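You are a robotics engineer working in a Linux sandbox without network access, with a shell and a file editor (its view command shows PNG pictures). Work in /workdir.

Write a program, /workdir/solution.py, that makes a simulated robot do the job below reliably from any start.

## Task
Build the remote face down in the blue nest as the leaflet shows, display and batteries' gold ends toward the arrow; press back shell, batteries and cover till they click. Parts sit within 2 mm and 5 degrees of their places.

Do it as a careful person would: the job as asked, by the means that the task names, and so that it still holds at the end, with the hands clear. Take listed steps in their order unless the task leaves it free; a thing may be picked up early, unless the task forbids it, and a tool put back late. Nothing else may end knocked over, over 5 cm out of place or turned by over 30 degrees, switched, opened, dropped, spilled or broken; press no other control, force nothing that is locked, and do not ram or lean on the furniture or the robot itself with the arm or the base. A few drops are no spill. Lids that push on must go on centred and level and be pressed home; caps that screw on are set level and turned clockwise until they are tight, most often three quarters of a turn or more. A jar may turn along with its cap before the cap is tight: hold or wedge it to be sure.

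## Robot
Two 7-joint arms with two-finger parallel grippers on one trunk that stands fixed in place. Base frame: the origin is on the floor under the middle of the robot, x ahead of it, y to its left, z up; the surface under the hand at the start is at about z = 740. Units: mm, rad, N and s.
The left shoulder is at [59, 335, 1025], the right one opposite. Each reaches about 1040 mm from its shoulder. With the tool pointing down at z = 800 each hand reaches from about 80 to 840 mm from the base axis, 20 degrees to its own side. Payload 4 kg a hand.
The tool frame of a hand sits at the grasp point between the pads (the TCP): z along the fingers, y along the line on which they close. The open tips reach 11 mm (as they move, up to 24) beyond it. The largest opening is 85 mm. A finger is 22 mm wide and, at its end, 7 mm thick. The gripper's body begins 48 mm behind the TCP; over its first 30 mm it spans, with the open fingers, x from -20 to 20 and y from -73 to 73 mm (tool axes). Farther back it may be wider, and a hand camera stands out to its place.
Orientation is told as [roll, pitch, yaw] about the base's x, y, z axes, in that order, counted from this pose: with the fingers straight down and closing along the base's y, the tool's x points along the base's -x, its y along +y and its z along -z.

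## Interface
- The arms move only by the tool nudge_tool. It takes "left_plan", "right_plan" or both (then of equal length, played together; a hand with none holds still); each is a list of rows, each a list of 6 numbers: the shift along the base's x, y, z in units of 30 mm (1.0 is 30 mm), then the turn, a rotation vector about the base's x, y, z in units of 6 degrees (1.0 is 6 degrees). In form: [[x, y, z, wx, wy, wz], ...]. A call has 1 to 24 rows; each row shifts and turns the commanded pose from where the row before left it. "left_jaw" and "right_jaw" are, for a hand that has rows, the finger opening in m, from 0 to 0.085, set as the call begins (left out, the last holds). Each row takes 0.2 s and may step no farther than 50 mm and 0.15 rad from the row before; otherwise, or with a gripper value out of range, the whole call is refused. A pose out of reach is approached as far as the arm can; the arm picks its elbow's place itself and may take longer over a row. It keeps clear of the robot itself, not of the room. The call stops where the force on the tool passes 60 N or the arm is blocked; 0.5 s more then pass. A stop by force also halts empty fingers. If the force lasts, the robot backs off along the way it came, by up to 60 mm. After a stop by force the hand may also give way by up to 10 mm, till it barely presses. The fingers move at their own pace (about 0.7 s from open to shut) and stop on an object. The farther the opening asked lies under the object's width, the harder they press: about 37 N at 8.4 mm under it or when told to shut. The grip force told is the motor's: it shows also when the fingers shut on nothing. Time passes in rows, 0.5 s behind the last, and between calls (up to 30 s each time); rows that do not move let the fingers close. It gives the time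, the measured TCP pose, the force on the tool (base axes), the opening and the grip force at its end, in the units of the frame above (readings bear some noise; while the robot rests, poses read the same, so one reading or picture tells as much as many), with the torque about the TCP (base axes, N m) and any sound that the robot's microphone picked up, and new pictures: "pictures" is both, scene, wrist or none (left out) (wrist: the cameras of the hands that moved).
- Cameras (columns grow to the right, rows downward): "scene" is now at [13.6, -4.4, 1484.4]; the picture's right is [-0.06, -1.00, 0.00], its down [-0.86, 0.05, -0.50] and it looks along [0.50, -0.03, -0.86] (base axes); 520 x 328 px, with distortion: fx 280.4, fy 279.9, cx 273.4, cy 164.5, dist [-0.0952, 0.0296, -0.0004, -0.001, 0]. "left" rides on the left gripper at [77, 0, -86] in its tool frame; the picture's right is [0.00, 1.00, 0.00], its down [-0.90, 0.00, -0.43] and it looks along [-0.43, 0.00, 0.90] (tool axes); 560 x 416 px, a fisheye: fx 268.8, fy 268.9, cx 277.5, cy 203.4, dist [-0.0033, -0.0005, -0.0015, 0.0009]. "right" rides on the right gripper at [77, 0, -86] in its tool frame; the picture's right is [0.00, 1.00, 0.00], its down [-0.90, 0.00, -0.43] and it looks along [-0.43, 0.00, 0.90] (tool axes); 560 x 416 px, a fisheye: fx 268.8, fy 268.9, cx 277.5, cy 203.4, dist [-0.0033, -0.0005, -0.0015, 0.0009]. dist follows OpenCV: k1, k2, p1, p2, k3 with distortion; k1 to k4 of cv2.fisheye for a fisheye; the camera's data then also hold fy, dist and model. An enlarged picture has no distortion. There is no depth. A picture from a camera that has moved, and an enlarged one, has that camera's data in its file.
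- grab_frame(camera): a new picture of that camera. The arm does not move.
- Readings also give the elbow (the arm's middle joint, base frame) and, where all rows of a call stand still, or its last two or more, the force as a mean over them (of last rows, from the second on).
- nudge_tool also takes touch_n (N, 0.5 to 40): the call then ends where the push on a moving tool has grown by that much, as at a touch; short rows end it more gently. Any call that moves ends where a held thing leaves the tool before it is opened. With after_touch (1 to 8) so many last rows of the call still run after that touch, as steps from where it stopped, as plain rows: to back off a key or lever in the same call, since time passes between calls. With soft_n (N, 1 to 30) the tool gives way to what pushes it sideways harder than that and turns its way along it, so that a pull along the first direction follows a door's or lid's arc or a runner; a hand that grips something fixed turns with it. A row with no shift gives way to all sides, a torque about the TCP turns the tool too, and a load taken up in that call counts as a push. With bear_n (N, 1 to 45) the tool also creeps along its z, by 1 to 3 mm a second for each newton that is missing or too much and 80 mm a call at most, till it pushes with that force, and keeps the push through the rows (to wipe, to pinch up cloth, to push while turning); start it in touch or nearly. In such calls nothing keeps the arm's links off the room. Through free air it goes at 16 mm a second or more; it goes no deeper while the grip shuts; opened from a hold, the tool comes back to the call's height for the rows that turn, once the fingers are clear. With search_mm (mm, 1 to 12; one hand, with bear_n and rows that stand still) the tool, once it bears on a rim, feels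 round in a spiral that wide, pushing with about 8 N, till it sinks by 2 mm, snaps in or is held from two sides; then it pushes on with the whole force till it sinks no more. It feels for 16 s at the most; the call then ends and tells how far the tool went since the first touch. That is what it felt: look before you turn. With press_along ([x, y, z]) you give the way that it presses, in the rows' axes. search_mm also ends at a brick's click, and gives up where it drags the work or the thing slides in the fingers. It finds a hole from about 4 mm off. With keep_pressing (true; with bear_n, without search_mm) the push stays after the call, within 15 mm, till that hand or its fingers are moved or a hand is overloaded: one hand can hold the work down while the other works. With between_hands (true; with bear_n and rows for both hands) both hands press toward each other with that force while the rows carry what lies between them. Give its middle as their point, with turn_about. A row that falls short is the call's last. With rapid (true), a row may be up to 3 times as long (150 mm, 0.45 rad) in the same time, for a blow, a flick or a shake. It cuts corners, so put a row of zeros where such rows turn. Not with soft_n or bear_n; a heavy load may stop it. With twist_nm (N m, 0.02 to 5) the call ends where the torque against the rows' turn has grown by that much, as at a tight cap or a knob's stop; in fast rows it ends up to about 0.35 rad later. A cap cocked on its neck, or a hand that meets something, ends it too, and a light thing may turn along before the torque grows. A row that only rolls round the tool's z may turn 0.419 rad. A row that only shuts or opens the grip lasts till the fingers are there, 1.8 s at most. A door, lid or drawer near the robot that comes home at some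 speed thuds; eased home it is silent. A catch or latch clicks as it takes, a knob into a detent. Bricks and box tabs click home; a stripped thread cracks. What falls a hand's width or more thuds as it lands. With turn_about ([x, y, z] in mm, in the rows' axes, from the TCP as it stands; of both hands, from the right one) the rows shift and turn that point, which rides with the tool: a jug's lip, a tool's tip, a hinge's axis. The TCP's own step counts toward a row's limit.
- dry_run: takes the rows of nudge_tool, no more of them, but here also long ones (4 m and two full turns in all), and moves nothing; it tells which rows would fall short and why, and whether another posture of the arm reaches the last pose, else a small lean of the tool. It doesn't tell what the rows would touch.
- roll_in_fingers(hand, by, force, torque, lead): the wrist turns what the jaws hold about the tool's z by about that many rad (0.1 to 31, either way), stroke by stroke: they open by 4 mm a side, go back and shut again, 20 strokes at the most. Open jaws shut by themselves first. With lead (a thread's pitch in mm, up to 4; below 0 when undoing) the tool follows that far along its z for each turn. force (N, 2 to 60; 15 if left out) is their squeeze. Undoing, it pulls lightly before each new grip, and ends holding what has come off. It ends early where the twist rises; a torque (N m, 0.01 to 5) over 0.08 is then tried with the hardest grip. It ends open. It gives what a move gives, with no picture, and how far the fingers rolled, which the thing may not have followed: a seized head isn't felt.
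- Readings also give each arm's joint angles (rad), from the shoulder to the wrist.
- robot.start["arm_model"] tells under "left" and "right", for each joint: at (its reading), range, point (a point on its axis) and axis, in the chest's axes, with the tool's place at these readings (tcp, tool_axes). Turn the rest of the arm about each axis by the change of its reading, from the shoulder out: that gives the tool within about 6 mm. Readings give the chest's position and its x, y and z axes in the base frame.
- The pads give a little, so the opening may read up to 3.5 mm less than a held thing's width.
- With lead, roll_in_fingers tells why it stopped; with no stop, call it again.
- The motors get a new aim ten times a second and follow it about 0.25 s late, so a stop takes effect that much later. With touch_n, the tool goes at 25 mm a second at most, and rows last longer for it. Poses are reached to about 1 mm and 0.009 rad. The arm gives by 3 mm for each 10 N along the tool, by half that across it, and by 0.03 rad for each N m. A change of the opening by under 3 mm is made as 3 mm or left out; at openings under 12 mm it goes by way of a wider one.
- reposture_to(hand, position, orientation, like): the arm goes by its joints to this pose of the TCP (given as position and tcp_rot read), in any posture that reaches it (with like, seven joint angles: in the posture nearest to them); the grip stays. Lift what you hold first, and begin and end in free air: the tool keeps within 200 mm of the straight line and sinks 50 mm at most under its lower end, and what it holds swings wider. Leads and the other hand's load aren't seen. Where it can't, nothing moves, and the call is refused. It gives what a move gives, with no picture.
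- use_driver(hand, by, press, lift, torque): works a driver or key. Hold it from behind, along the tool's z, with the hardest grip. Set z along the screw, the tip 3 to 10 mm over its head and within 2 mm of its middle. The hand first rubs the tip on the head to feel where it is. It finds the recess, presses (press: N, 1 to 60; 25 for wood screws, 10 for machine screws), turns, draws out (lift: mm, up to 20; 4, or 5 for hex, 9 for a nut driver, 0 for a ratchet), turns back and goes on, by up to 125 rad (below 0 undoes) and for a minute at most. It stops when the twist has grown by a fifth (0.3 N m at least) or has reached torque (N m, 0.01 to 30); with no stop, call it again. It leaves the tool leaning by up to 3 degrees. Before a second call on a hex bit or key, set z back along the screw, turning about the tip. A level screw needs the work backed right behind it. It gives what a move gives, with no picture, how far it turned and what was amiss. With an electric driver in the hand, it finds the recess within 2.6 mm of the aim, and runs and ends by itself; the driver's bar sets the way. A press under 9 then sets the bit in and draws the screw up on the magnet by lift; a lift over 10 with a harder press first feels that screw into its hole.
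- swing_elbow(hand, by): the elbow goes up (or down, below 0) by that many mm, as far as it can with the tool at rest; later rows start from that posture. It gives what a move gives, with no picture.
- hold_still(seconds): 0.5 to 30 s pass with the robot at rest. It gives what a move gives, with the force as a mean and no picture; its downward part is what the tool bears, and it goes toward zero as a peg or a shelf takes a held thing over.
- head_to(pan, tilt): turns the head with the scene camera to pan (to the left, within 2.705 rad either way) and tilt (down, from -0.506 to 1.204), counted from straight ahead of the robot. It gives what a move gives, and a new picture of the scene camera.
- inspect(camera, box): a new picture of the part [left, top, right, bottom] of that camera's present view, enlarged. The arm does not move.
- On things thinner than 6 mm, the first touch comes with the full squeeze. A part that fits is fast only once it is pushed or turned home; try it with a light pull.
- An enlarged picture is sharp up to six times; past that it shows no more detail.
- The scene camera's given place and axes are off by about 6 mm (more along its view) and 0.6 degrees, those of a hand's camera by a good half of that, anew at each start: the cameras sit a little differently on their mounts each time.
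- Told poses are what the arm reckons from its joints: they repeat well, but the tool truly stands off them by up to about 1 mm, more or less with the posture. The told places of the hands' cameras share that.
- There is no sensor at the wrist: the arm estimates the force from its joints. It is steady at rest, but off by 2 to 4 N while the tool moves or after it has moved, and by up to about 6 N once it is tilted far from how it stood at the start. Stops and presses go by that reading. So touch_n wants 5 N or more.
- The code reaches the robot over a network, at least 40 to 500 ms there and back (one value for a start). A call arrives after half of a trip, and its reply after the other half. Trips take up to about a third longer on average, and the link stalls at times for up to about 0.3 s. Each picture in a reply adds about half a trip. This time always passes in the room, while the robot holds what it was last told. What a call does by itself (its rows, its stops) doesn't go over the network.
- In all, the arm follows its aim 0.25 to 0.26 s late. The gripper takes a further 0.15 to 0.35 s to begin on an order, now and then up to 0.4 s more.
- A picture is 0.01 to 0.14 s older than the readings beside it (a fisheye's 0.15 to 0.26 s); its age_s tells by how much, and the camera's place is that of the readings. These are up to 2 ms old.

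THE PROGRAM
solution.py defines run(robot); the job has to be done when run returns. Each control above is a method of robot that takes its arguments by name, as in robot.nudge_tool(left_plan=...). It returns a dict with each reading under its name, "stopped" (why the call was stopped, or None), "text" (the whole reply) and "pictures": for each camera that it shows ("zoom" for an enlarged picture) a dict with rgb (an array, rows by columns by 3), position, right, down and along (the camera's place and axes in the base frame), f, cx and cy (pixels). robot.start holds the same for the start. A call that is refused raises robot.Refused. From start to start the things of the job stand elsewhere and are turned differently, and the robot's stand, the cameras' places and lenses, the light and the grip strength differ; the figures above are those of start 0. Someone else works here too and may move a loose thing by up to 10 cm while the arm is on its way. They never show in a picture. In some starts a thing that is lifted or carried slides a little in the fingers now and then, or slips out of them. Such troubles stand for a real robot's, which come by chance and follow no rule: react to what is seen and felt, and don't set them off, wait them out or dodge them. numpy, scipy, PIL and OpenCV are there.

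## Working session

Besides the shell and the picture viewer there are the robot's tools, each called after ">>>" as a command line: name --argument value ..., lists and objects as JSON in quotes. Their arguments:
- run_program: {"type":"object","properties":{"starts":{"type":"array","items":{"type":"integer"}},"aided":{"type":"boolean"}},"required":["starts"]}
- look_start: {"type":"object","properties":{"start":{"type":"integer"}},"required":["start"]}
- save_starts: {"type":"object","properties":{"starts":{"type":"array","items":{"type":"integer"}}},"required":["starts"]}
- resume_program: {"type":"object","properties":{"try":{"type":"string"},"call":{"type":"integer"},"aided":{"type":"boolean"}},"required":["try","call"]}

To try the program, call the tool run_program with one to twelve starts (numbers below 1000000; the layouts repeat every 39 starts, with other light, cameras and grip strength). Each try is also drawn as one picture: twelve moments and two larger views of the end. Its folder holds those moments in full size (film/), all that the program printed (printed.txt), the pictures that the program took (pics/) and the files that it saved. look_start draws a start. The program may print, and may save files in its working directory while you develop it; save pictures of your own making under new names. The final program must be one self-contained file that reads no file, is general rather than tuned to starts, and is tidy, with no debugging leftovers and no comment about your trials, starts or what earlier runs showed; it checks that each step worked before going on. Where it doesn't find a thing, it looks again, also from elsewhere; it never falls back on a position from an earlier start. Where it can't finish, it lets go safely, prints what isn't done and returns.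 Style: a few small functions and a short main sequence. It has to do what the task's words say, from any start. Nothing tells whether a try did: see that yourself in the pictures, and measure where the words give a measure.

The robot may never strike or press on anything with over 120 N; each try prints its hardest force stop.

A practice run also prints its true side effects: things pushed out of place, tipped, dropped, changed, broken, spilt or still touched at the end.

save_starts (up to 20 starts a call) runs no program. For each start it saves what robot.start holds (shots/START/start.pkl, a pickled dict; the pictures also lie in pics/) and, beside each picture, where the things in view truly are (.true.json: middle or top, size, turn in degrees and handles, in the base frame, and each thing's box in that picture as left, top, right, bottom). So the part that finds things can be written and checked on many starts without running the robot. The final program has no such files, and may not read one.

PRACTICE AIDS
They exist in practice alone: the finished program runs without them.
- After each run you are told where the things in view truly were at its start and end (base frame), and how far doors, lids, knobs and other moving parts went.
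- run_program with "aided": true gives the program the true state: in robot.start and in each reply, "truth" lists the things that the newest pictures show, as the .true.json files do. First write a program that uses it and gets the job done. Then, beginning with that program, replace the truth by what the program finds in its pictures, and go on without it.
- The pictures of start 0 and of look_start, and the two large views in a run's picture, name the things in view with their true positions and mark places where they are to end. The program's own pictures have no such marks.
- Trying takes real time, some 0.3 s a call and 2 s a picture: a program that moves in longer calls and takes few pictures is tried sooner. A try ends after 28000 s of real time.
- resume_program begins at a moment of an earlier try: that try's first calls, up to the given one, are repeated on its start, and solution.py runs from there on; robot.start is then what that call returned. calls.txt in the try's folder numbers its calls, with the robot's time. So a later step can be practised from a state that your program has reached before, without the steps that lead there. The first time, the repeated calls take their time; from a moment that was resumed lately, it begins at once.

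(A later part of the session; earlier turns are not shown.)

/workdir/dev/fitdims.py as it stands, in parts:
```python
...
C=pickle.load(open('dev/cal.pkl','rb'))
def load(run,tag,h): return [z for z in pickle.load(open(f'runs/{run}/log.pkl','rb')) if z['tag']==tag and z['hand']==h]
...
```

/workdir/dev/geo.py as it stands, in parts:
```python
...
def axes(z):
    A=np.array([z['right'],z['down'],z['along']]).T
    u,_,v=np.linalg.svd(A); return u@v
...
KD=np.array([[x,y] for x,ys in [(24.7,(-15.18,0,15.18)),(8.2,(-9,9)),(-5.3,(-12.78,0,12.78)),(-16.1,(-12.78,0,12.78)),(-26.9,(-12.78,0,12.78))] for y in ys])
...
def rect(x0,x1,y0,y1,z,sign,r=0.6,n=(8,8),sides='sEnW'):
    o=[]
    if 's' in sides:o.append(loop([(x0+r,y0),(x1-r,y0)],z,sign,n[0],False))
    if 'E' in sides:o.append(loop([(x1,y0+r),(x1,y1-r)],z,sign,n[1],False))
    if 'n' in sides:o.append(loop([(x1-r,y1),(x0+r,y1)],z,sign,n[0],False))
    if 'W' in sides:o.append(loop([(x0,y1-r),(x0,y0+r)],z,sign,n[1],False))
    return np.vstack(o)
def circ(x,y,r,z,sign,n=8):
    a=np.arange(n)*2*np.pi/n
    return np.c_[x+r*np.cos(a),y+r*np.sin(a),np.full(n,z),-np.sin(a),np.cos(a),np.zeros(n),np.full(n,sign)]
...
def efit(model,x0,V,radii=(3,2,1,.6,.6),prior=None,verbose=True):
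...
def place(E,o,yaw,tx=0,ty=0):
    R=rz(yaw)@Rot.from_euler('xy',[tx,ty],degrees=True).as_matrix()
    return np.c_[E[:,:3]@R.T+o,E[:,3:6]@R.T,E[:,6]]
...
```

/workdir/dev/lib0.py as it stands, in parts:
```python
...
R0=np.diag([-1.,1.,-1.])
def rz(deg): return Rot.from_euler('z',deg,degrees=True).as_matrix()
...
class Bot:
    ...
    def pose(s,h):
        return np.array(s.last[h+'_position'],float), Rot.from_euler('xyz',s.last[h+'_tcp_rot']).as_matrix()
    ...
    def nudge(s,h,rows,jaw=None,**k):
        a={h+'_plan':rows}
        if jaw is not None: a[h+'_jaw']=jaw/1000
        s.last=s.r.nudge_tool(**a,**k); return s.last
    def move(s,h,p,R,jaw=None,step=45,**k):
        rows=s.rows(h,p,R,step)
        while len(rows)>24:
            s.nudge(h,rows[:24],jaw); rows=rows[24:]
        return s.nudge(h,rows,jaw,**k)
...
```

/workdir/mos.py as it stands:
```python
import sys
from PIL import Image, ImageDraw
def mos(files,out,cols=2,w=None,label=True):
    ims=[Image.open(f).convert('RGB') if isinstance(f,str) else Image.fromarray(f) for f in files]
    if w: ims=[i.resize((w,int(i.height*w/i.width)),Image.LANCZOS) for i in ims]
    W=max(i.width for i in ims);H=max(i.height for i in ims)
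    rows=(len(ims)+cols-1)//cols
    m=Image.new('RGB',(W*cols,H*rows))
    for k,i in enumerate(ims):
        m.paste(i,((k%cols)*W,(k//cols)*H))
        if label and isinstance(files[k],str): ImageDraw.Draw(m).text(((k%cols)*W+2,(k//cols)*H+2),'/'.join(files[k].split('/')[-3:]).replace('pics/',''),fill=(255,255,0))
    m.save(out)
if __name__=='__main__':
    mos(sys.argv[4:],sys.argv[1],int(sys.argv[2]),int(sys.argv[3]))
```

```bash
cd /workdir; cat > /tmp/a.py <<'E'
import sys; sys.path.insert(0,'dev')
from fitdims import *
L=pickle.load(open(sys.argv[1]+'/log.pkl','rb'))
K=np.vstack([circ(x,y,1.93,0,-1) for x,y in KD]+[rect(-33.3,33.7,-21.25,21.25,0,0,3)])
E=place(K,[465.7,88.1,746.1],270.1); c0=C[0,'left']
M=np.array([[0,1,0],[-.9026,0,-.4305],[-.4305,0,.9026]]).T; R0=np.diag([-1.,1,-1])
for z in L:
    # fit the tool pose from the picture: shift x y z and yaw (tilt taken from the reading)
    def m(x):
        P=place(K,np.array([465.7,88.1,746.1])-x[:3],270.1-x[3]); return P,c0
    x=efit(m,np.zeros(4),[z],(2,1,.5,.5),verbose=False)
    T=axes(z)@M.T; told=z['position']-T@[77,0,-86]
    w=np.degrees(Rot.from_matrix(T@R0@z['cR'].T).as_rotvec())
    print(z['tag'].ljust(8),'told-cmd',(told-z['cmd']).round(2),w.round(2),'true-told',x.round(2),'true-cmd',(told+x[:3]-z['cmd']).round(2),round(w[2]+x[3],2))
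E
python3 /tmp/a.py runs/011_start0
```

```text
go       told-cmd [ 0.19  1.04 -0.67] [ 0.03  0.03 -0.18] true-told [ 0.11  0.23 -0.26  0.09] true-cmd [ 0.3   1.27 -0.92] -0.09
still    told-cmd [ 0.19  1.11 -0.49] [ 0.01  0.02 -0.23] true-told [ 0.12  0.16 -0.26  0.01] true-cmd [ 0.3   1.27 -0.75] -0.22
side.15  told-cmd [ 0.03  0.96 -0.49] [ 0.01  0.02 -0.23] true-told [ 0.13  0.18 -0.27  0.01] true-cmd [ 0.16  1.15 -0.76] -0.22
side.15  told-cmd [-0.12  0.81 -0.49] [ 0.01  0.02 -0.23] true-told [ 0.13  0.19 -0.29  0.01] true-cmd [ 0.01  1.   -0.78] -0.22
side.15  told-cmd [-0.27  0.66 -0.49] [ 0.01  0.02 -0.23] true-told [ 0.14  0.17 -0.25  0.01] true-cmd [-0.13  0.83 -0.74] -0.22
side.15  told-cmd [-0.42  0.51 -0.49] [ 0.01  0.02 -0.23] true-told [ 0.15  0.18 -0.28  0.  ] true-cmd [-0.27  0.69 -0.77] -0.22
side.15  told-cmd [-0.51  1.34 -0.31] [-0.01  0.04 -0.23] true-told [ 0.13  0.29 -0.47  0.01] true-cmd [-0.37  1.64 -0.78] -0.21
side.15  told-cmd [-0.66  1.19 -0.41] [-0.01  0.04 -0.23] true-told [ 0.18  0.2  -0.34  0.01] true-cmd [-0.48  1.39 -0.75] -0.22
side.15  told-cmd [-0.81  1.04 -0.41] [-0.01  0.04 -0.23] true-told [ 0.14  0.18 -0.32  0.  ] true-cmd [-0.66  1.22 -0.73] -0.23
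back.15  told-cmd [-0.66  1.19 -0.31] [-0.01  0.04 -0.23] true-told [ 0.18  0.19 -0.41  0.01] true-cmd [-0.47  1.38 -0.72] -0.22
back.15  told-cmd [-0.51  1.34 -0.41] [-0.01  0.04 -0.23] true-told [ 0.15  0.19 -0.33  0.01] true-cmd [-0.36  1.54 -0.74] -0.22
back.15  told-cmd [-0.36  1.49 -0.31] [-0.01  0.04 -0.23] true-told [ 0.16  0.19 -0.42  0.01] true-cmd [-0.2   1.68 -0.73] -0.22
back.15  told-cmd [-0.28  0.44 -0.51] [-0.01  0.02 -0.22] true-told [ 0.18  0.27 -0.15  0.01] true-cmd [-0.1   0.71 -0.67] -0.22
back.15  told-cmd [-0.13  0.68 -0.42] [-0.01  0.02 -0.22] true-told [ 0.15  0.3  -0.31  0.02] true-cmd [ 0.02  0.98 -0.73] -0.21
back.15  told-cmd [ 0.02  0.83 -0.42] [-0.01  0.02 -0.22] true-told [ 0.16  0.31 -0.32  0.  ] true-cmd [ 0.18  1.14 -0.74] -0.22
back.15  told-cmd [ 0.16  0.98 -0.52] [-0.01  0.02 -0.22] true-told [ 0.15  0.32 -0.22  0.  ] true-cmd [ 0.32  1.3  -0.74] -0.22
turn.1   told-cmd [ 0.19  0.92 -0.38] [0.01 0.03 0.17] true-told [ 0.07  0.3  -0.41  0.02] true-cmd [ 0.27  1.22 -0.79] 0.19
turn.1   told-cmd [ 0.18  1.02 -0.48] [0.01 0.04 0.07] true-told [ 0.15  0.27 -0.27  0.01] true-cmd [ 0.33  1.29 -0.75] 0.09
turn.1   told-cmd [ 0.18  1.02 -0.38] [ 0.01  0.04 -0.03] true-told [ 0.15  0.27 -0.36  0.01] true-cmd [ 0.33  1.29 -0.75] -0.02
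turn.1   told-cmd [ 0.18  1.02 -0.38] [ 0.01  0.04 -0.13] true-told [ 0.14  0.27 -0.36  0.01] true-cmd [ 0.32  1.29 -0.74] -0.11
turn-.1  told-cmd [ 0.18  1.03 -0.38] [ 0.02  0.04 -0.03] true-told [ 0.14  0.27 -0.37  0.01] true-cmd [ 0.32  1.3  -0.75] -0.02
turn-.1  told-cmd [ 0.18  1.02 -0.38] [0.01 0.04 0.07] true-told [ 0.15  0.28 -0.37  0.01] true-cmd [ 0.33  1.3  -0.76] 0.08
turn-.1  told-cmd [ 0.19  1.02 -0.38] [0.01 0.03 0.17] true-told [ 0.14  0.27 -0.36  0.01] true-cmd [ 0.33  1.29 -0.75] 0.18
touch    told-cmd [ 0.17  0.71 -0.59] [0.01 0.04 0.17] true-told [ 0.41  0.3  -0.45 -0.  ] true-cmd [ 0.58  1.01 -1.03] 0.17
touch    told-cmd [-0.29  0.74 -0.37] [0.03 0.08 0.17] true-told [ 0.01  0.16 -0.41 -0.01] true-cmd [-0.28  0.9  -0.77] 0.16
touch    told-cmd [-0.35  0.72 -0.38] [0.01 0.05 0.18] true-told [ 0.17  0.16 -0.35 -0.02] true-cmd [-0.18  0.88 -0.74] 0.16
slow     told-cmd [-0.12  0.3   0.2 ] [-0.    0.04  0.17] true-told [ 0.27  0.38 -0.37  0.01] true-cmd [ 0.14  0.68 -0.17] 0.18
slow     told-cmd [-0.3  0.3 -0. ] [-0.    0.02  0.17] true-told [ 0.31  0.44 -0.29  0.01] true-cmd [ 0.01  0.74 -0.29] 0.18
off      told-cmd [ 0.17  0.79 -0.41] [-0.01  0.01  0.22] true-told [ 0.25  0.31 -0.48  0.04] true-cmd [ 0.42  1.11 -0.89] 0.25
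ret      told-cmd [ 0.34  0.52 -0.38] [0.01 0.06 0.17] true-told [ 0.16  0.14 -0.4  -0.03] true-cmd [ 0.5   0.66 -0.78] 0.14
still    told-cmd [ 0.36  0.49 -0.21] [-0.01  0.04  0.19] true-told [ 0.18  0.33 -0.43 -0.  ] true-cmd [ 0.54  0.82 -0.63] 0.18
off      told-cmd [-0.65  0.7  -0.3 ] [-0.    0.05  0.18] true-told [ 0.27  0.46 -0.08 -0.02] true-cmd [-0.38  1.16 -0.38] 0.16
ret      told-cmd [ 0.3   0.47 -0.43] [-0.02  0.02  0.18] true-told [-0.08  0.34  0.01 -0.01] true-cmd [ 0.22  0.81 -0.42] 0.17
still    told-cmd [ 0.27  0.48 -0.42] [-0.01  0.03  0.18] true-told [ 0.15  0.39 -0.08 -0.  ] true-cmd [ 0.42  0.87 -0.5 ] 0.18
off      told-cmd [-0.15  1.3  -0.2 ] [-0.    0.03  0.2 ] true-told [ 1.05 -0.23 -0.19  0.01] true-cmd [ 0.9   1.07 -0.39] 0.21
ret      told-cmd [-0.35  0.8  -0.3 ] [0.   0.06 0.17] true-told [ 0.24  0.37 -0.27  0.01] true-cmd [-0.11  1.18 -0.56] 0.18
still    told-cmd [-0.22  0.79 -0.21] [-0.01  0.03  0.18] true-told [ 0.27  0.31 -0.26  0.  ] true-cmd [ 0.05  1.1  -0.47] 0.18
off      told-cmd [-0.27  0.34 -0.25] [-0.04  0.01  0.16] true-told [ 0.16  0.51 -0.29  0.02] true-cmd [-0.11  0.85 -0.54] 0.19
ret      told-cmd [-0.12  1.12 -0.38] [0.01 0.03 0.18] true-told [ 0.19 -0.05 -0.34 -0.01] true-cmd [ 0.07  1.07 -0.73] 0.17
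still    told-cmd [ 0.01  1.07 -0.22] [-0.02  0.01  0.18] true-told [ 0.12  0.29 -0.42  0.  ] true-cmd [ 0.13  1.37 -0.64] 0.18
off      told-cmd [-0.43  0.82 -0.28] [0.01 0.05 0.17] true-told [ 0.56  0.16 -0.32 -0.  ] true-cmd [ 0.13  0.97 -0.6 ] 0.16
ret      told-cmd [-0.3   0.35 -0.04] [-0.03 -0.    0.2 ] true-told [ 0.08  0.62 -0.47 -0.  ] true-cmd [-0.22  0.97 -0.52] 0.2
still    told-cmd [-0.33  0.29 -0.21] [-0.01  0.02  0.2 ] true-told [ 0.2   0.35 -0.38 -0.01] true-cmd [-0.13  0.64 -0.58] 0.19
```

```bash
cd /workdir
cat dev/lib0.py - > solution.py <<'E'
def run(robot):
    b=Bot(robot); h='left'
    b.move(h,[620,60,810],rz(90))
    for d in ([0,.2,0,0,0,0],[0,0,-.4,0,0,0],[0,0,0,0,0,.5],[0,0,0,0,0,-.5]):
      for i in range(14 if d[5]==0 else 6):
        r=b.nudge(h,[[d[0]/30,d[1]/30,d[2]/30,0,0,d[5]/24],[0]*6])
        print(r['left_position'],np.degrees(r['left_tcp_rot']).round(1),np.round(np.array(r['left_joint angles'])*1000).astype(int))
    q=list(r['left_joint angles']); q[6]=-2.3
    print(r['time'])
    r=robot.reposture_to(hand=h,position=[620,60,860],orientation=[0,0,-1.571],like=q); print(r['text'][:600])
    r=robot.dry_run(left_plan=[[10,0,0,0,0,0]]); print(r['text'])
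E
```

```text
(no output)
```

>>> run_program --starts '[3]' --aided true

```text
start 3: the program ran to its end; ended at 68 s after 43 calls; force stops 0; side effects: none; picture: runs/012_start3/film.png
truly, at the start (base frame, mm): front shell middle [582.0, 267.0, 756.0], turned -143.0 degrees; rubber keypad middle [475.0, 235.0, 743.0], turned -7.0 degrees; display middle [679.0, 325.0, 754.0], turned -86.0 degrees; circuit board middle [551.0, 432.0, 750.0], turned 131.0 degrees; infrared window middle [609.0, -139.0, 749.0], turned -92.0 degrees; back shell middle [496.0, 35.0, 751.0], turned -107.0 degrees; small battery middle [577.0, -106.0, 757.0], turned -90.0 degrees; small battery middle [577.0, -181.0, 757.0], turned -90.0 degrees; battery cover middle [524.0, -273.0, 743.0], turned 173.0 degrees
truly, at the end (base frame, mm): front shell middle [582.0, 267.0, 756.0], turned -143.0 degrees; rubber keypad middle [475.0, 235.0, 743.0], turned -7.0 degrees; display middle [679.0, 325.0, 754.0], turned -86.0 degrees; circuit board middle [551.0, 432.0, 750.0], turned 131.0 degrees; infrared window middle [609.0, -139.0, 749.0], turned -92.0 degrees; back shell middle [496.0, 35.0, 751.0], turned -107.0 degrees; small battery middle [577.0, -106.0, 757.0], turned -90.0 degrees; small battery middle [577.0, -181.0, 757.0], turned -90.0 degrees; battery cover middle [524.0, -273.0, 743.0], turned 173.0 degrees; leaflet middle [865.0, 102.0, 873.0], turned -88.0 degrees
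6]
[620.0, 62.9, 807.7] [ 0.1 -0.1 89.8] [ 391  965 -117 1103  110 1082 1066]
[620.1, 62.9, 807.9] [ 0.1 -0.1 89.8] [ 391  965 -117 1103  110 1082 1066]
[620.1, 63.0, 806.6] [ 0.1 -0.1 89.8] [ 391  967 -117 1103  110 1080 1066]
[620.2, 63.0, 806.8] [ 0.1 -0.1 89.8] [ 391  967 -117 1103  110 1080 1066]
[620.2, 63.0, 806.8] [ 0.1 -0.1 89.8] [ 391  967 -117 1103  110 1080 1066]
[620.3, 63.0, 805.5] [ 0.1 -0.1 89.8] [ 391  969 -117 1103  110 1079 1065]
[620.4, 63.0, 805.7] [ 0.1 -0.1 89.8] [ 391  967 -117 1103  110 1079 1065]
[620.1, 63.0, 804.7] [ 0.1 -0.1 89.8] [ 391  969 -117 1105  110 1077 1065]
[620.2, 63.0, 804.9] [ 0.1 -0.1 89.8] [ 391  969 -117 1105  110 1077 1065]
[620.2, 63.0, 804.9] [ 0.1 -0.1 89.8] [ 391  969 -117 1105  110 1077 1065]
[620.0, 63.1, 803.6] [ 0.1 -0.1 89.8] [ 391  970 -117 1105  110 1073 1065]
[620.0, 63.0, 803.8] [ 0.1 -0.1 90.3] [ 391  970 -115 1105  108 1073 1058]
[620.0, 63.1, 803.7] [ 0.1 -0.1 90.3] [ 391  970 -115 1105  108 1073 1058]
[620.0, 63.1, 803.8] [ 0.1 -0.1 90.3] [ 391  970 -115 1105  108 1073 1058]
[620.0, 63.1, 803.8] [ 0.1 -0.1 90.3] [ 391  970 -115 1105  108 1073 1058]
[620.0, 63.0, 803.7] [ 0.1 -0.1 90.8] [ 393  970 -113 1105  106 1073 1051]
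[620.0, 63.1, 803.8] [ 0.1 -0.1 90.8] [ 393  970 -113 1105  106 1073 1051]
[620.0, 63.0, 803.8] [ 0.1 -0.1 90.8] [ 393  970 -113 1105  106 1073 1051]
[620.0, 63.1, 803.8] [ 0.1 -0.1 90.8] [ 393  970 -113 1105  106 1073 1051]
[620.0, 63.1, 803.8] [ 0.1 -0.1 90.3] [ 391  970 -115 1105  108 1073 1058]
[620.0, 63.0, 803.8] [ 0.1 -0.1 90.3] [ 391  970 -115 1105  108 1073 1058]
[620.0, 63.0, 803.8] [ 0.1 -0.1 90.3] [ 391  970 -115 1105  108 1073 1058]
[620.0, 63.0, 803.8] [ 0.1 -0.1 90.3] [ 391  970 -115 1105  108 1073 1058]
56.7
time: 67.1
left_position: [619.8, 60.7, 859.6]
left_tcp_rot: [0.004, -0.002, -1.574]
left_wrist_force: [1.3, 1.8, 1.4]
left_wrist_torque: [-0.25, 0.2, -0.03]
left_grip_width: 85.2
left_finger_force: 0.0
left_joint angles: [0.323, 0.92, -0.284, 1.049, 0.243, 1.199, -2.155]
left_elbow: [378.0, 229.0, 1281.0]
right_position: [513.4, -178.4, 1005.6]
right_tcp_rot: [0.0, 0.0, 0.0]
right_wrist_force: [-0.2, 0.2, -0.4]
right_wrist_torque: [-0.11, 0.05, -0.04]
right_grip_width: 85.2
right_finger_force: 0.1
right_joint angles: [-0.169, 0.565, -0.827, 1.41, 0.417, 1.346, 2.47]
right_elbow: [277.2, -374.
left hand would fall short: row 1 (row 1: joint 4 at its end (1 is at the shoulder); short by 189.0 mm and 0.0 rad; no clear posture reaches the last pose from here)
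```

```bash
cd /workdir; cat dev/lib0.py - > solution.py <<'E'
def run(robot):
    b=Bot(robot); h='left'
    print(b.pose(h)[0])
    out=[]
    for yaw in (37,180):
      b.move(h,[620,60,830],rz(yaw))
      for d,n in (([.2,.13,.07,0,0,0],20),([-.2,-.13,-.07,0,0,0],12),([0,0,0,.1,.07,.05],16)):
        c=np.zeros(6); S=[]
        for i in range(n):
            c+=d
            r=b.nudge(h,[[d[0]/30,d[1]/30,d[2]/30,d[3]/6,d[4]/6,d[5]/6]])
            S.append(np.r_[r['left_position'],np.degrees(r['left_tcp_rot'])])
        S=np.array(S)
        for k in (range(3) if d[0] else range(6)): print(yaw,k,d[k],' '.join(f'{v:.1f}' for v in S[:,k]))
E
```

```text
(no output)
```

>>> run_program --starts '[3]' --aided true

```text
start 3: the program ran to its end; ended at 116 s after 98 calls; force stops 0; side effects: none; picture: runs/013_start3/film.png
truly, at the start (base frame, mm): front shell middle [582.0, 267.0, 756.0], turned -143.0 degrees; rubber keypad middle [475.0, 235.0, 743.0], turned -7.0 degrees; display middle [679.0, 325.0, 754.0], turned -86.0 degrees; circuit board middle [551.0, 432.0, 750.0], turned 131.0 degrees; infrared window middle [609.0, -139.0, 749.0], turned -92.0 degrees; back shell middle [496.0, 35.0, 751.0], turned -107.0 degrees; small battery middle [577.0, -106.0, 757.0], turned -90.0 degrees; small battery middle [577.0, -181.0, 757.0], turned -90.0 degrees; battery cover middle [524.0, -273.0, 743.0], turned 173.0 degrees
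truly, at the end (base frame, mm): front shell middle [582.0, 267.0, 756.0], turned -143.0 degrees; rubber keypad middle [475.0, 235.0, 743.0], turned -7.0 degrees; display middle [679.0, 325.0, 754.0], turned -86.0 degrees; circuit board middle [551.0, 432.0, 750.0], turned 131.0 degrees; infrared window middle [609.0, -139.0, 749.0], turned -92.0 degrees; back shell middle [496.0, 35.0, 751.0], turned -107.0 degrees; small battery middle [577.0, -106.0, 757.0], turned -90.0 degrees; small battery middle [577.0, -181.0, 757.0], turned -90.0 degrees; battery cover middle [524.0, -273.0, 743.0], turned 173.0 degrees; leaflet middle [865.0, 102.0, 873.0], turned -88.0 degrees
[ 476.3  261.8 1085.5]
37 0 0.2 620.1 621.0 620.9 620.9 620.9 620.9 622.0 622.0 622.0 622.0 622.0 622.4 622.4 623.5 623.4 623.4 623.4 623.4 624.5 624.3
37 1 0.13 59.8 61.3 61.2 61.2 61.2 61.2 61.5 61.4 61.4 61.4 61.4 61.5 61.5 61.7 61.6 61.6 61.6 61.6 61.9 61.9
37 2 0.07 829.9 831.0 831.0 831.0 831.0 831.0 830.9 830.9 830.9 830.9 830.9 831.6 831.5 831.6 831.7 831.6 831.6 831.6 832.8 832.5
37 0 -0.2 624.3 624.3 623.9 624.0 624.1 622.9 622.9 622.9 622.9 621.8 621.9 621.8
37 1 -0.13 61.9 61.9 61.8 61.9 61.9 61.4 61.4 61.4 61.4 61.7 61.7 61.7
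37 2 -0.07 832.6 832.6 831.8 831.8 831.9 832.1 831.9 832.0 832.0 830.9 831.0 831.0
37 0 0 621.8 621.8 621.8 621.8 621.9 621.8 621.9 621.9 622.0 622.0 621.9 622.0 622.0 622.0 621.8 622.1
37 1 0 61.7 61.7 61.7 61.5 61.6 61.5 61.6 61.6 61.6 61.6 61.4 61.5 61.5 61.5 61.2 61.1
37 2 0 831.0 831.0 831.0 830.9 831.0 831.0 831.1 830.8 831.0 831.0 830.9 831.1 831.0 831.1 830.0 830.7
37 3 0.1 0.0 0.0 0.0 0.5 0.5 0.5 0.5 0.9 0.9 0.9 1.4 1.4 1.4 1.4 1.9 1.8
37 4 0.07 0.0 0.0 0.0 -0.2 -0.2 -0.2 -0.2 0.0 0.0 0.0 -0.2 -0.2 -0.2 -0.2 -0.1 -0.1
37 5 0.05 36.9 36.9 36.9 36.9 36.9 37.4 37.4 37.4 37.4 37.4 37.4 37.4 37.4 37.4 37.8 37.8
180 0 0.2 620.1 620.1 621.1 620.9 620.9 620.9 620.9 622.2 622.1 622.1 622.1 622.9 622.8 622.8 622.7 622.7 624.0 623.9 623.9 623.9
180 1 0.13 59.3 59.3 59.5 59.5 59.5 59.5 59.5 59.7 59.7 59.6 59.7 61.0 61.0 60.8 60.9 60.9 61.2 61.1 61.1 61.1
180 2 0.07 830.9 830.7 832.0 831.7 831.8 831.8 831.8 831.7 831.8 831.8 831.8 831.7 831.7 832.9 832.8 832.8 832.7 832.8 832.8 832.8
180 0 -0.2 623.9 623.9 623.9 623.9 622.7 622.7 622.7 622.8 622.8 622.6 622.6 621.6
180 1 -0.13 61.1 61.1 61.1 61.1 60.9 60.9 60.9 60.9 59.9 60.1 60.1 59.9
180 2 -0.07 832.8 832.8 832.8 832.8 832.8 832.8 832.8 832.8 832.7 832.2 832.2 832.2
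180 0 0 622.0 621.8 621.8 621.7 621.8 621.8 621.8 621.9 621.8 621.8 622.1 621.9 621.6 621.5 621.5 621.5
180 1 0 60.4 59.8 59.8 59.6 59.7 59.7 59.7 60.0 59.6 59.6 59.7 59.6 60.4 60.6 60.6 60.6
180 2 0 831.9 831.8 831.9 831.8 831.9 831.9 831.8 832.3 831.8 831.9 832.0 831.9 832.0 832.0 832.0 832.0
180 3 0.1 0.0 0.0 0.0 -0.5 -0.5 -0.5 -0.5 -0.9 -1.0 -1.0 -0.8 -0.8 -1.3 -1.3 -1.3 -1.3
180 4 0.07 -0.2 -0.2 -0.2 -0.3 -0.3 -0.3 -0.3 -0.4 -0.4 -0.4 -0.9 -0.9 -1.0 -1.0 -1.0 -1.0
180 5 0.05 -179.9 -179.9 -179.9 -179.9 -179.9 -179.9 -179.9 -179.4 -179.4 -179.4 -179.4 -179.4 -179.4 -179.4 -179.4 -179.4
```

```bash
cd /workdir; head -14 runs/013_start3/printed.txt
```

```text
[ 476.3  261.8 1085.5]
37 0 0.2 620.1 621.0 620.9 620.9 620.9 620.9 622.0 622.0 622.0 622.0 622.0 622.4 622.4 623.5 623.4 623.4 623.4 623.4 624.5 624.3
37 1 0.13 59.8 61.3 61.2 61.2 61.2 61.2 61.5 61.4 61.4 61.4 61.4 61.5 61.5 61.7 61.6 61.6 61.6 61.6 61.9 61.9
37 2 0.07 829.9 831.0 831.0 831.0 831.0 831.0 830.9 830.9 830.9 830.9 830.9 831.6 831.5 831.6 831.7 831.6 831.6 831.6 832.8 832.5
37 0 -0.2 624.3 624.3 623.9 624.0 624.1 622.9 622.9 622.9 622.9 621.8 621.9 621.8
37 1 -0.13 61.9 61.9 61.8 61.9 61.9 61.4 61.4 61.4 61.4 61.7 61.7 61.7
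37 2 -0.07 832.6 832.6 831.8 831.8 831.9 832.1 831.9 832.0 832.0 830.9 831.0 831.0
37 0 0 621.8 621.8 621.8 621.8 621.9 621.8 621.9 621.9 622.0 622.0 621.9 622.0 622.0 622.0 621.8 622.1
37 1 0 61.7 61.7 61.7 61.5 61.6 61.5 61.6 61.6 61.6 61.6 61.4 61.5 61.5 61.5 61.2 61.1
37 2 0 831.0 831.0 831.0 830.9 831.0 831.0 831.1 830.8 831.0 831.0 830.9 831.1 831.0 831.1 830.0 830.7
37 3 0.1 0.0 0.0 0.0 0.5 0.5 0.5 0.5 0.9 0.9 0.9 1.4 1.4 1.4 1.4 1.9 1.8
37 4 0.07 0.0 0.0 0.0 -0.2 -0.2 -0.2 -0.2 0.0 0.0 0.0 -0.2 -0.2 -0.2 -0.2 -0.1 -0.1
37 5 0.05 36.9 36.9 36.9 36.9 36.9 37.4 37.4 37.4 37.4 37.4 37.4 37.4 37.4 37.4 37.8 37.8
180 0 0.2 620.1 620.1 621.1 620.9 620.9 620.9 620.9 622.2 622.1 622.1 622.1 622.9 622.8 622.8 622.7 622.7 624.0 623.9 623.9 623.9
```

```bash
cd /workdir; cat dev/lib0.py - > solution.py <<'E'
def run(robot):
    b=Bot(robot); h='left'
    b.move(h,[620,60,850],rz(37))
    for k in (dict(soft_n=30),dict(turn_about=[0,0,-20]),dict(rapid=True),dict(twist_nm=5)):
      for d,n in (([.2,.13,.07,0,0,0],12),([0,0,0,.1,.07,.05],8),([0,0,-2,0,0,0],5)):
        S=[]
        try:
          for i in range(n):
            r=b.nudge(h,[[d[0]/30,d[1]/30,d[2]/30,d[3]/6,d[4]/6,d[5]/6]],**k)
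            S.append(np.r_[r['left_position'],np.degrees(r['left_tcp_rot'])])
        except robot.Refused as e: print(k,e); continue
        S=np.array(S)
        for j in (range(3) if d[2] else range(3,6)): print(list(k)[0],j,d[j],' '.join(f'{v:.1f}' for v in S[:,j]),r['stopped'] or '')
E
```

```text
(no output)
```

>>> run_program --starts '[3]' --aided true

```text
start 3: the program ran to its end; ended at 117 s after 101 calls; force stops 0; side effects: none; picture: runs/014_start3/film.png
truly, at the start (base frame, mm): front shell middle [582.0, 267.0, 756.0], turned -143.0 degrees; rubber keypad middle [475.0, 235.0, 743.0], turned -7.0 degrees; display middle [679.0, 325.0, 754.0], turned -86.0 degrees; circuit board middle [551.0, 432.0, 750.0], turned 131.0 degrees; infrared window middle [609.0, -139.0, 749.0], turned -92.0 degrees; back shell middle [496.0, 35.0, 751.0], turned -107.0 degrees; small battery middle [577.0, -106.0, 757.0], turned -90.0 degrees; small battery middle [577.0, -181.0, 757.0], turned -90.0 degrees; battery cover middle [524.0, -273.0, 743.0], turned 173.0 degrees
truly, at the end (base frame, mm): front shell middle [582.0, 267.0, 756.0], turned -143.0 degrees; rubber keypad middle [475.0, 235.0, 743.0], turned -7.0 degrees; display middle [679.0, 325.0, 754.0], turned -86.0 degrees; circuit board middle [551.0, 432.0, 750.0], turned 131.0 degrees; infrared window middle [609.0, -139.0, 749.0], turned -92.0 degrees; back shell middle [496.0, 35.0, 751.0], turned -107.0 degrees; small battery middle [577.0, -106.0, 757.0], turned -90.0 degrees; small battery middle [577.0, -181.0, 757.0], turned -90.0 degrees; battery cover middle [524.0, -273.0, 743.0], turned 173.0 degrees; leaflet middle [865.0, 102.0, 873.0],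 turned -88.0 degrees
soft_n 0 0.2 620.6 620.6 620.6 621.5 621.3 621.3 622.4 622.3 622.3 622.3 622.9 622.9 
soft_n 1 0.13 60.8 60.8 60.9 61.3 61.2 61.2 61.1 61.1 61.1 61.1 62.1 62.2 
soft_n 2 0.07 851.0 851.1 851.0 852.0 851.9 851.9 851.8 851.9 851.9 851.9 851.9 851.7 
soft_n 3 0.1 0.0 0.0 0.0 0.7 0.6 0.7 0.6 0.6 
soft_n 4 0.07 -0.3 -0.3 -0.3 0.0 0.0 0.0 0.0 0.0 
soft_n 5 0.05 37.0 37.0 37.0 36.9 37.0 37.5 37.5 37.5 
soft_n 0 0 623.4 623.2 623.5 623.2 623.3 
soft_n 1 0 61.9 62.1 62.2 62.1 62.1 
soft_n 2 -2 850.8 848.3 846.3 844.3 842.5 
turn_about 0 0.2 622.2 622.3 623.3 623.3 623.3 623.3 624.1 623.9 623.9 625.1 625.0 624.9 
turn_about 1 0.13 61.8 61.9 61.9 61.9 61.9 61.9 62.1 61.8 61.8 62.4 62.4 62.4 
turn_about 2 0.07 841.3 841.7 841.7 841.9 841.8 841.9 841.9 842.3 842.1 842.2 842.2 842.1 
turn_about 3 0.1 1.1 1.1 1.1 1.1 1.7 1.7 1.7 2.1 
turn_about 4 0.07 -0.2 -0.2 -0.2 -0.2 0.1 0.1 0.1 -0.1 
turn_about 5 0.05 37.5 37.5 37.5 37.5 37.4 37.5 37.5 37.9 
turn_about 0 0 625.2 625.1 624.9 624.9 625.1 
turn_about 1 0 62.4 62.2 62.2 62.2 62.3 
turn_about 2 -2 840.8 839.0 836.6 834.8 832.9 
rapid 0 0.2 625.1 625.9 625.9 625.9 625.9 627.1 627.0 627.0 627.0 627.7 627.6 627.6 
rapid 1 0.13 62.3 62.3 62.3 62.3 62.3 62.4 62.6 62.6 62.6 63.8 63.7 63.7 
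rapid 2 0.07 833.1 832.8 832.8 832.8 832.8 833.3 832.9 832.9 832.9 834.3 834.2 834.2 
rapid 3 0.1 2.0 2.0 2.0 2.5 2.4 2.4 2.4 2.8 
rapid 4 0.07 -0.1 -0.1 -0.1 -0.3 -0.3 -0.3 -0.3 -0.1 
rapid 5 0.05 37.9 37.9 37.9 37.9 37.9 37.9 37.9 38.3 
rapid 0 0 627.4 627.7 627.6 627.7 627.7 
rapid 1 0 63.9 63.9 63.8 63.8 63.9 
rapid 2 -2 831.3 829.6 827.7 825.6 823.7 
twist_nm 0 0.2 627.7 627.7 628.5 628.3 628.3 629.0 629.1 629.0 629.0 629.9 629.9 629.9 
twist_nm 1 0.13 63.9 63.9 64.0 63.8 63.8 64.0 63.9 63.9 63.9 64.1 64.1 64.1 
twist_nm 2 0.07 824.0 823.9 824.0 824.3 824.2 824.3 824.3 824.3 824.3 825.5 825.2 825.2 
twist_nm 3 0.1 2.8 2.8 3.3 3.3 3.3 3.3 3.7 3.7 
twist_nm 4 0.07 -0.1 -0.1 -0.4 -0.3 -0.3 -0.3 -0.2 -0.2 
twist_nm 5 0.05 38.3 38.3 38.3 38.3 38.3 38.3 38.6 38.7 
twist_nm 0 0 630.3 630.4 630.3 630.3 630.2 
twist_nm 1 0 65.5 65.4 65.4 65.5 65.5 
twist_nm 2 -2 822.5 820.8 818.7 816.6 815.0
```

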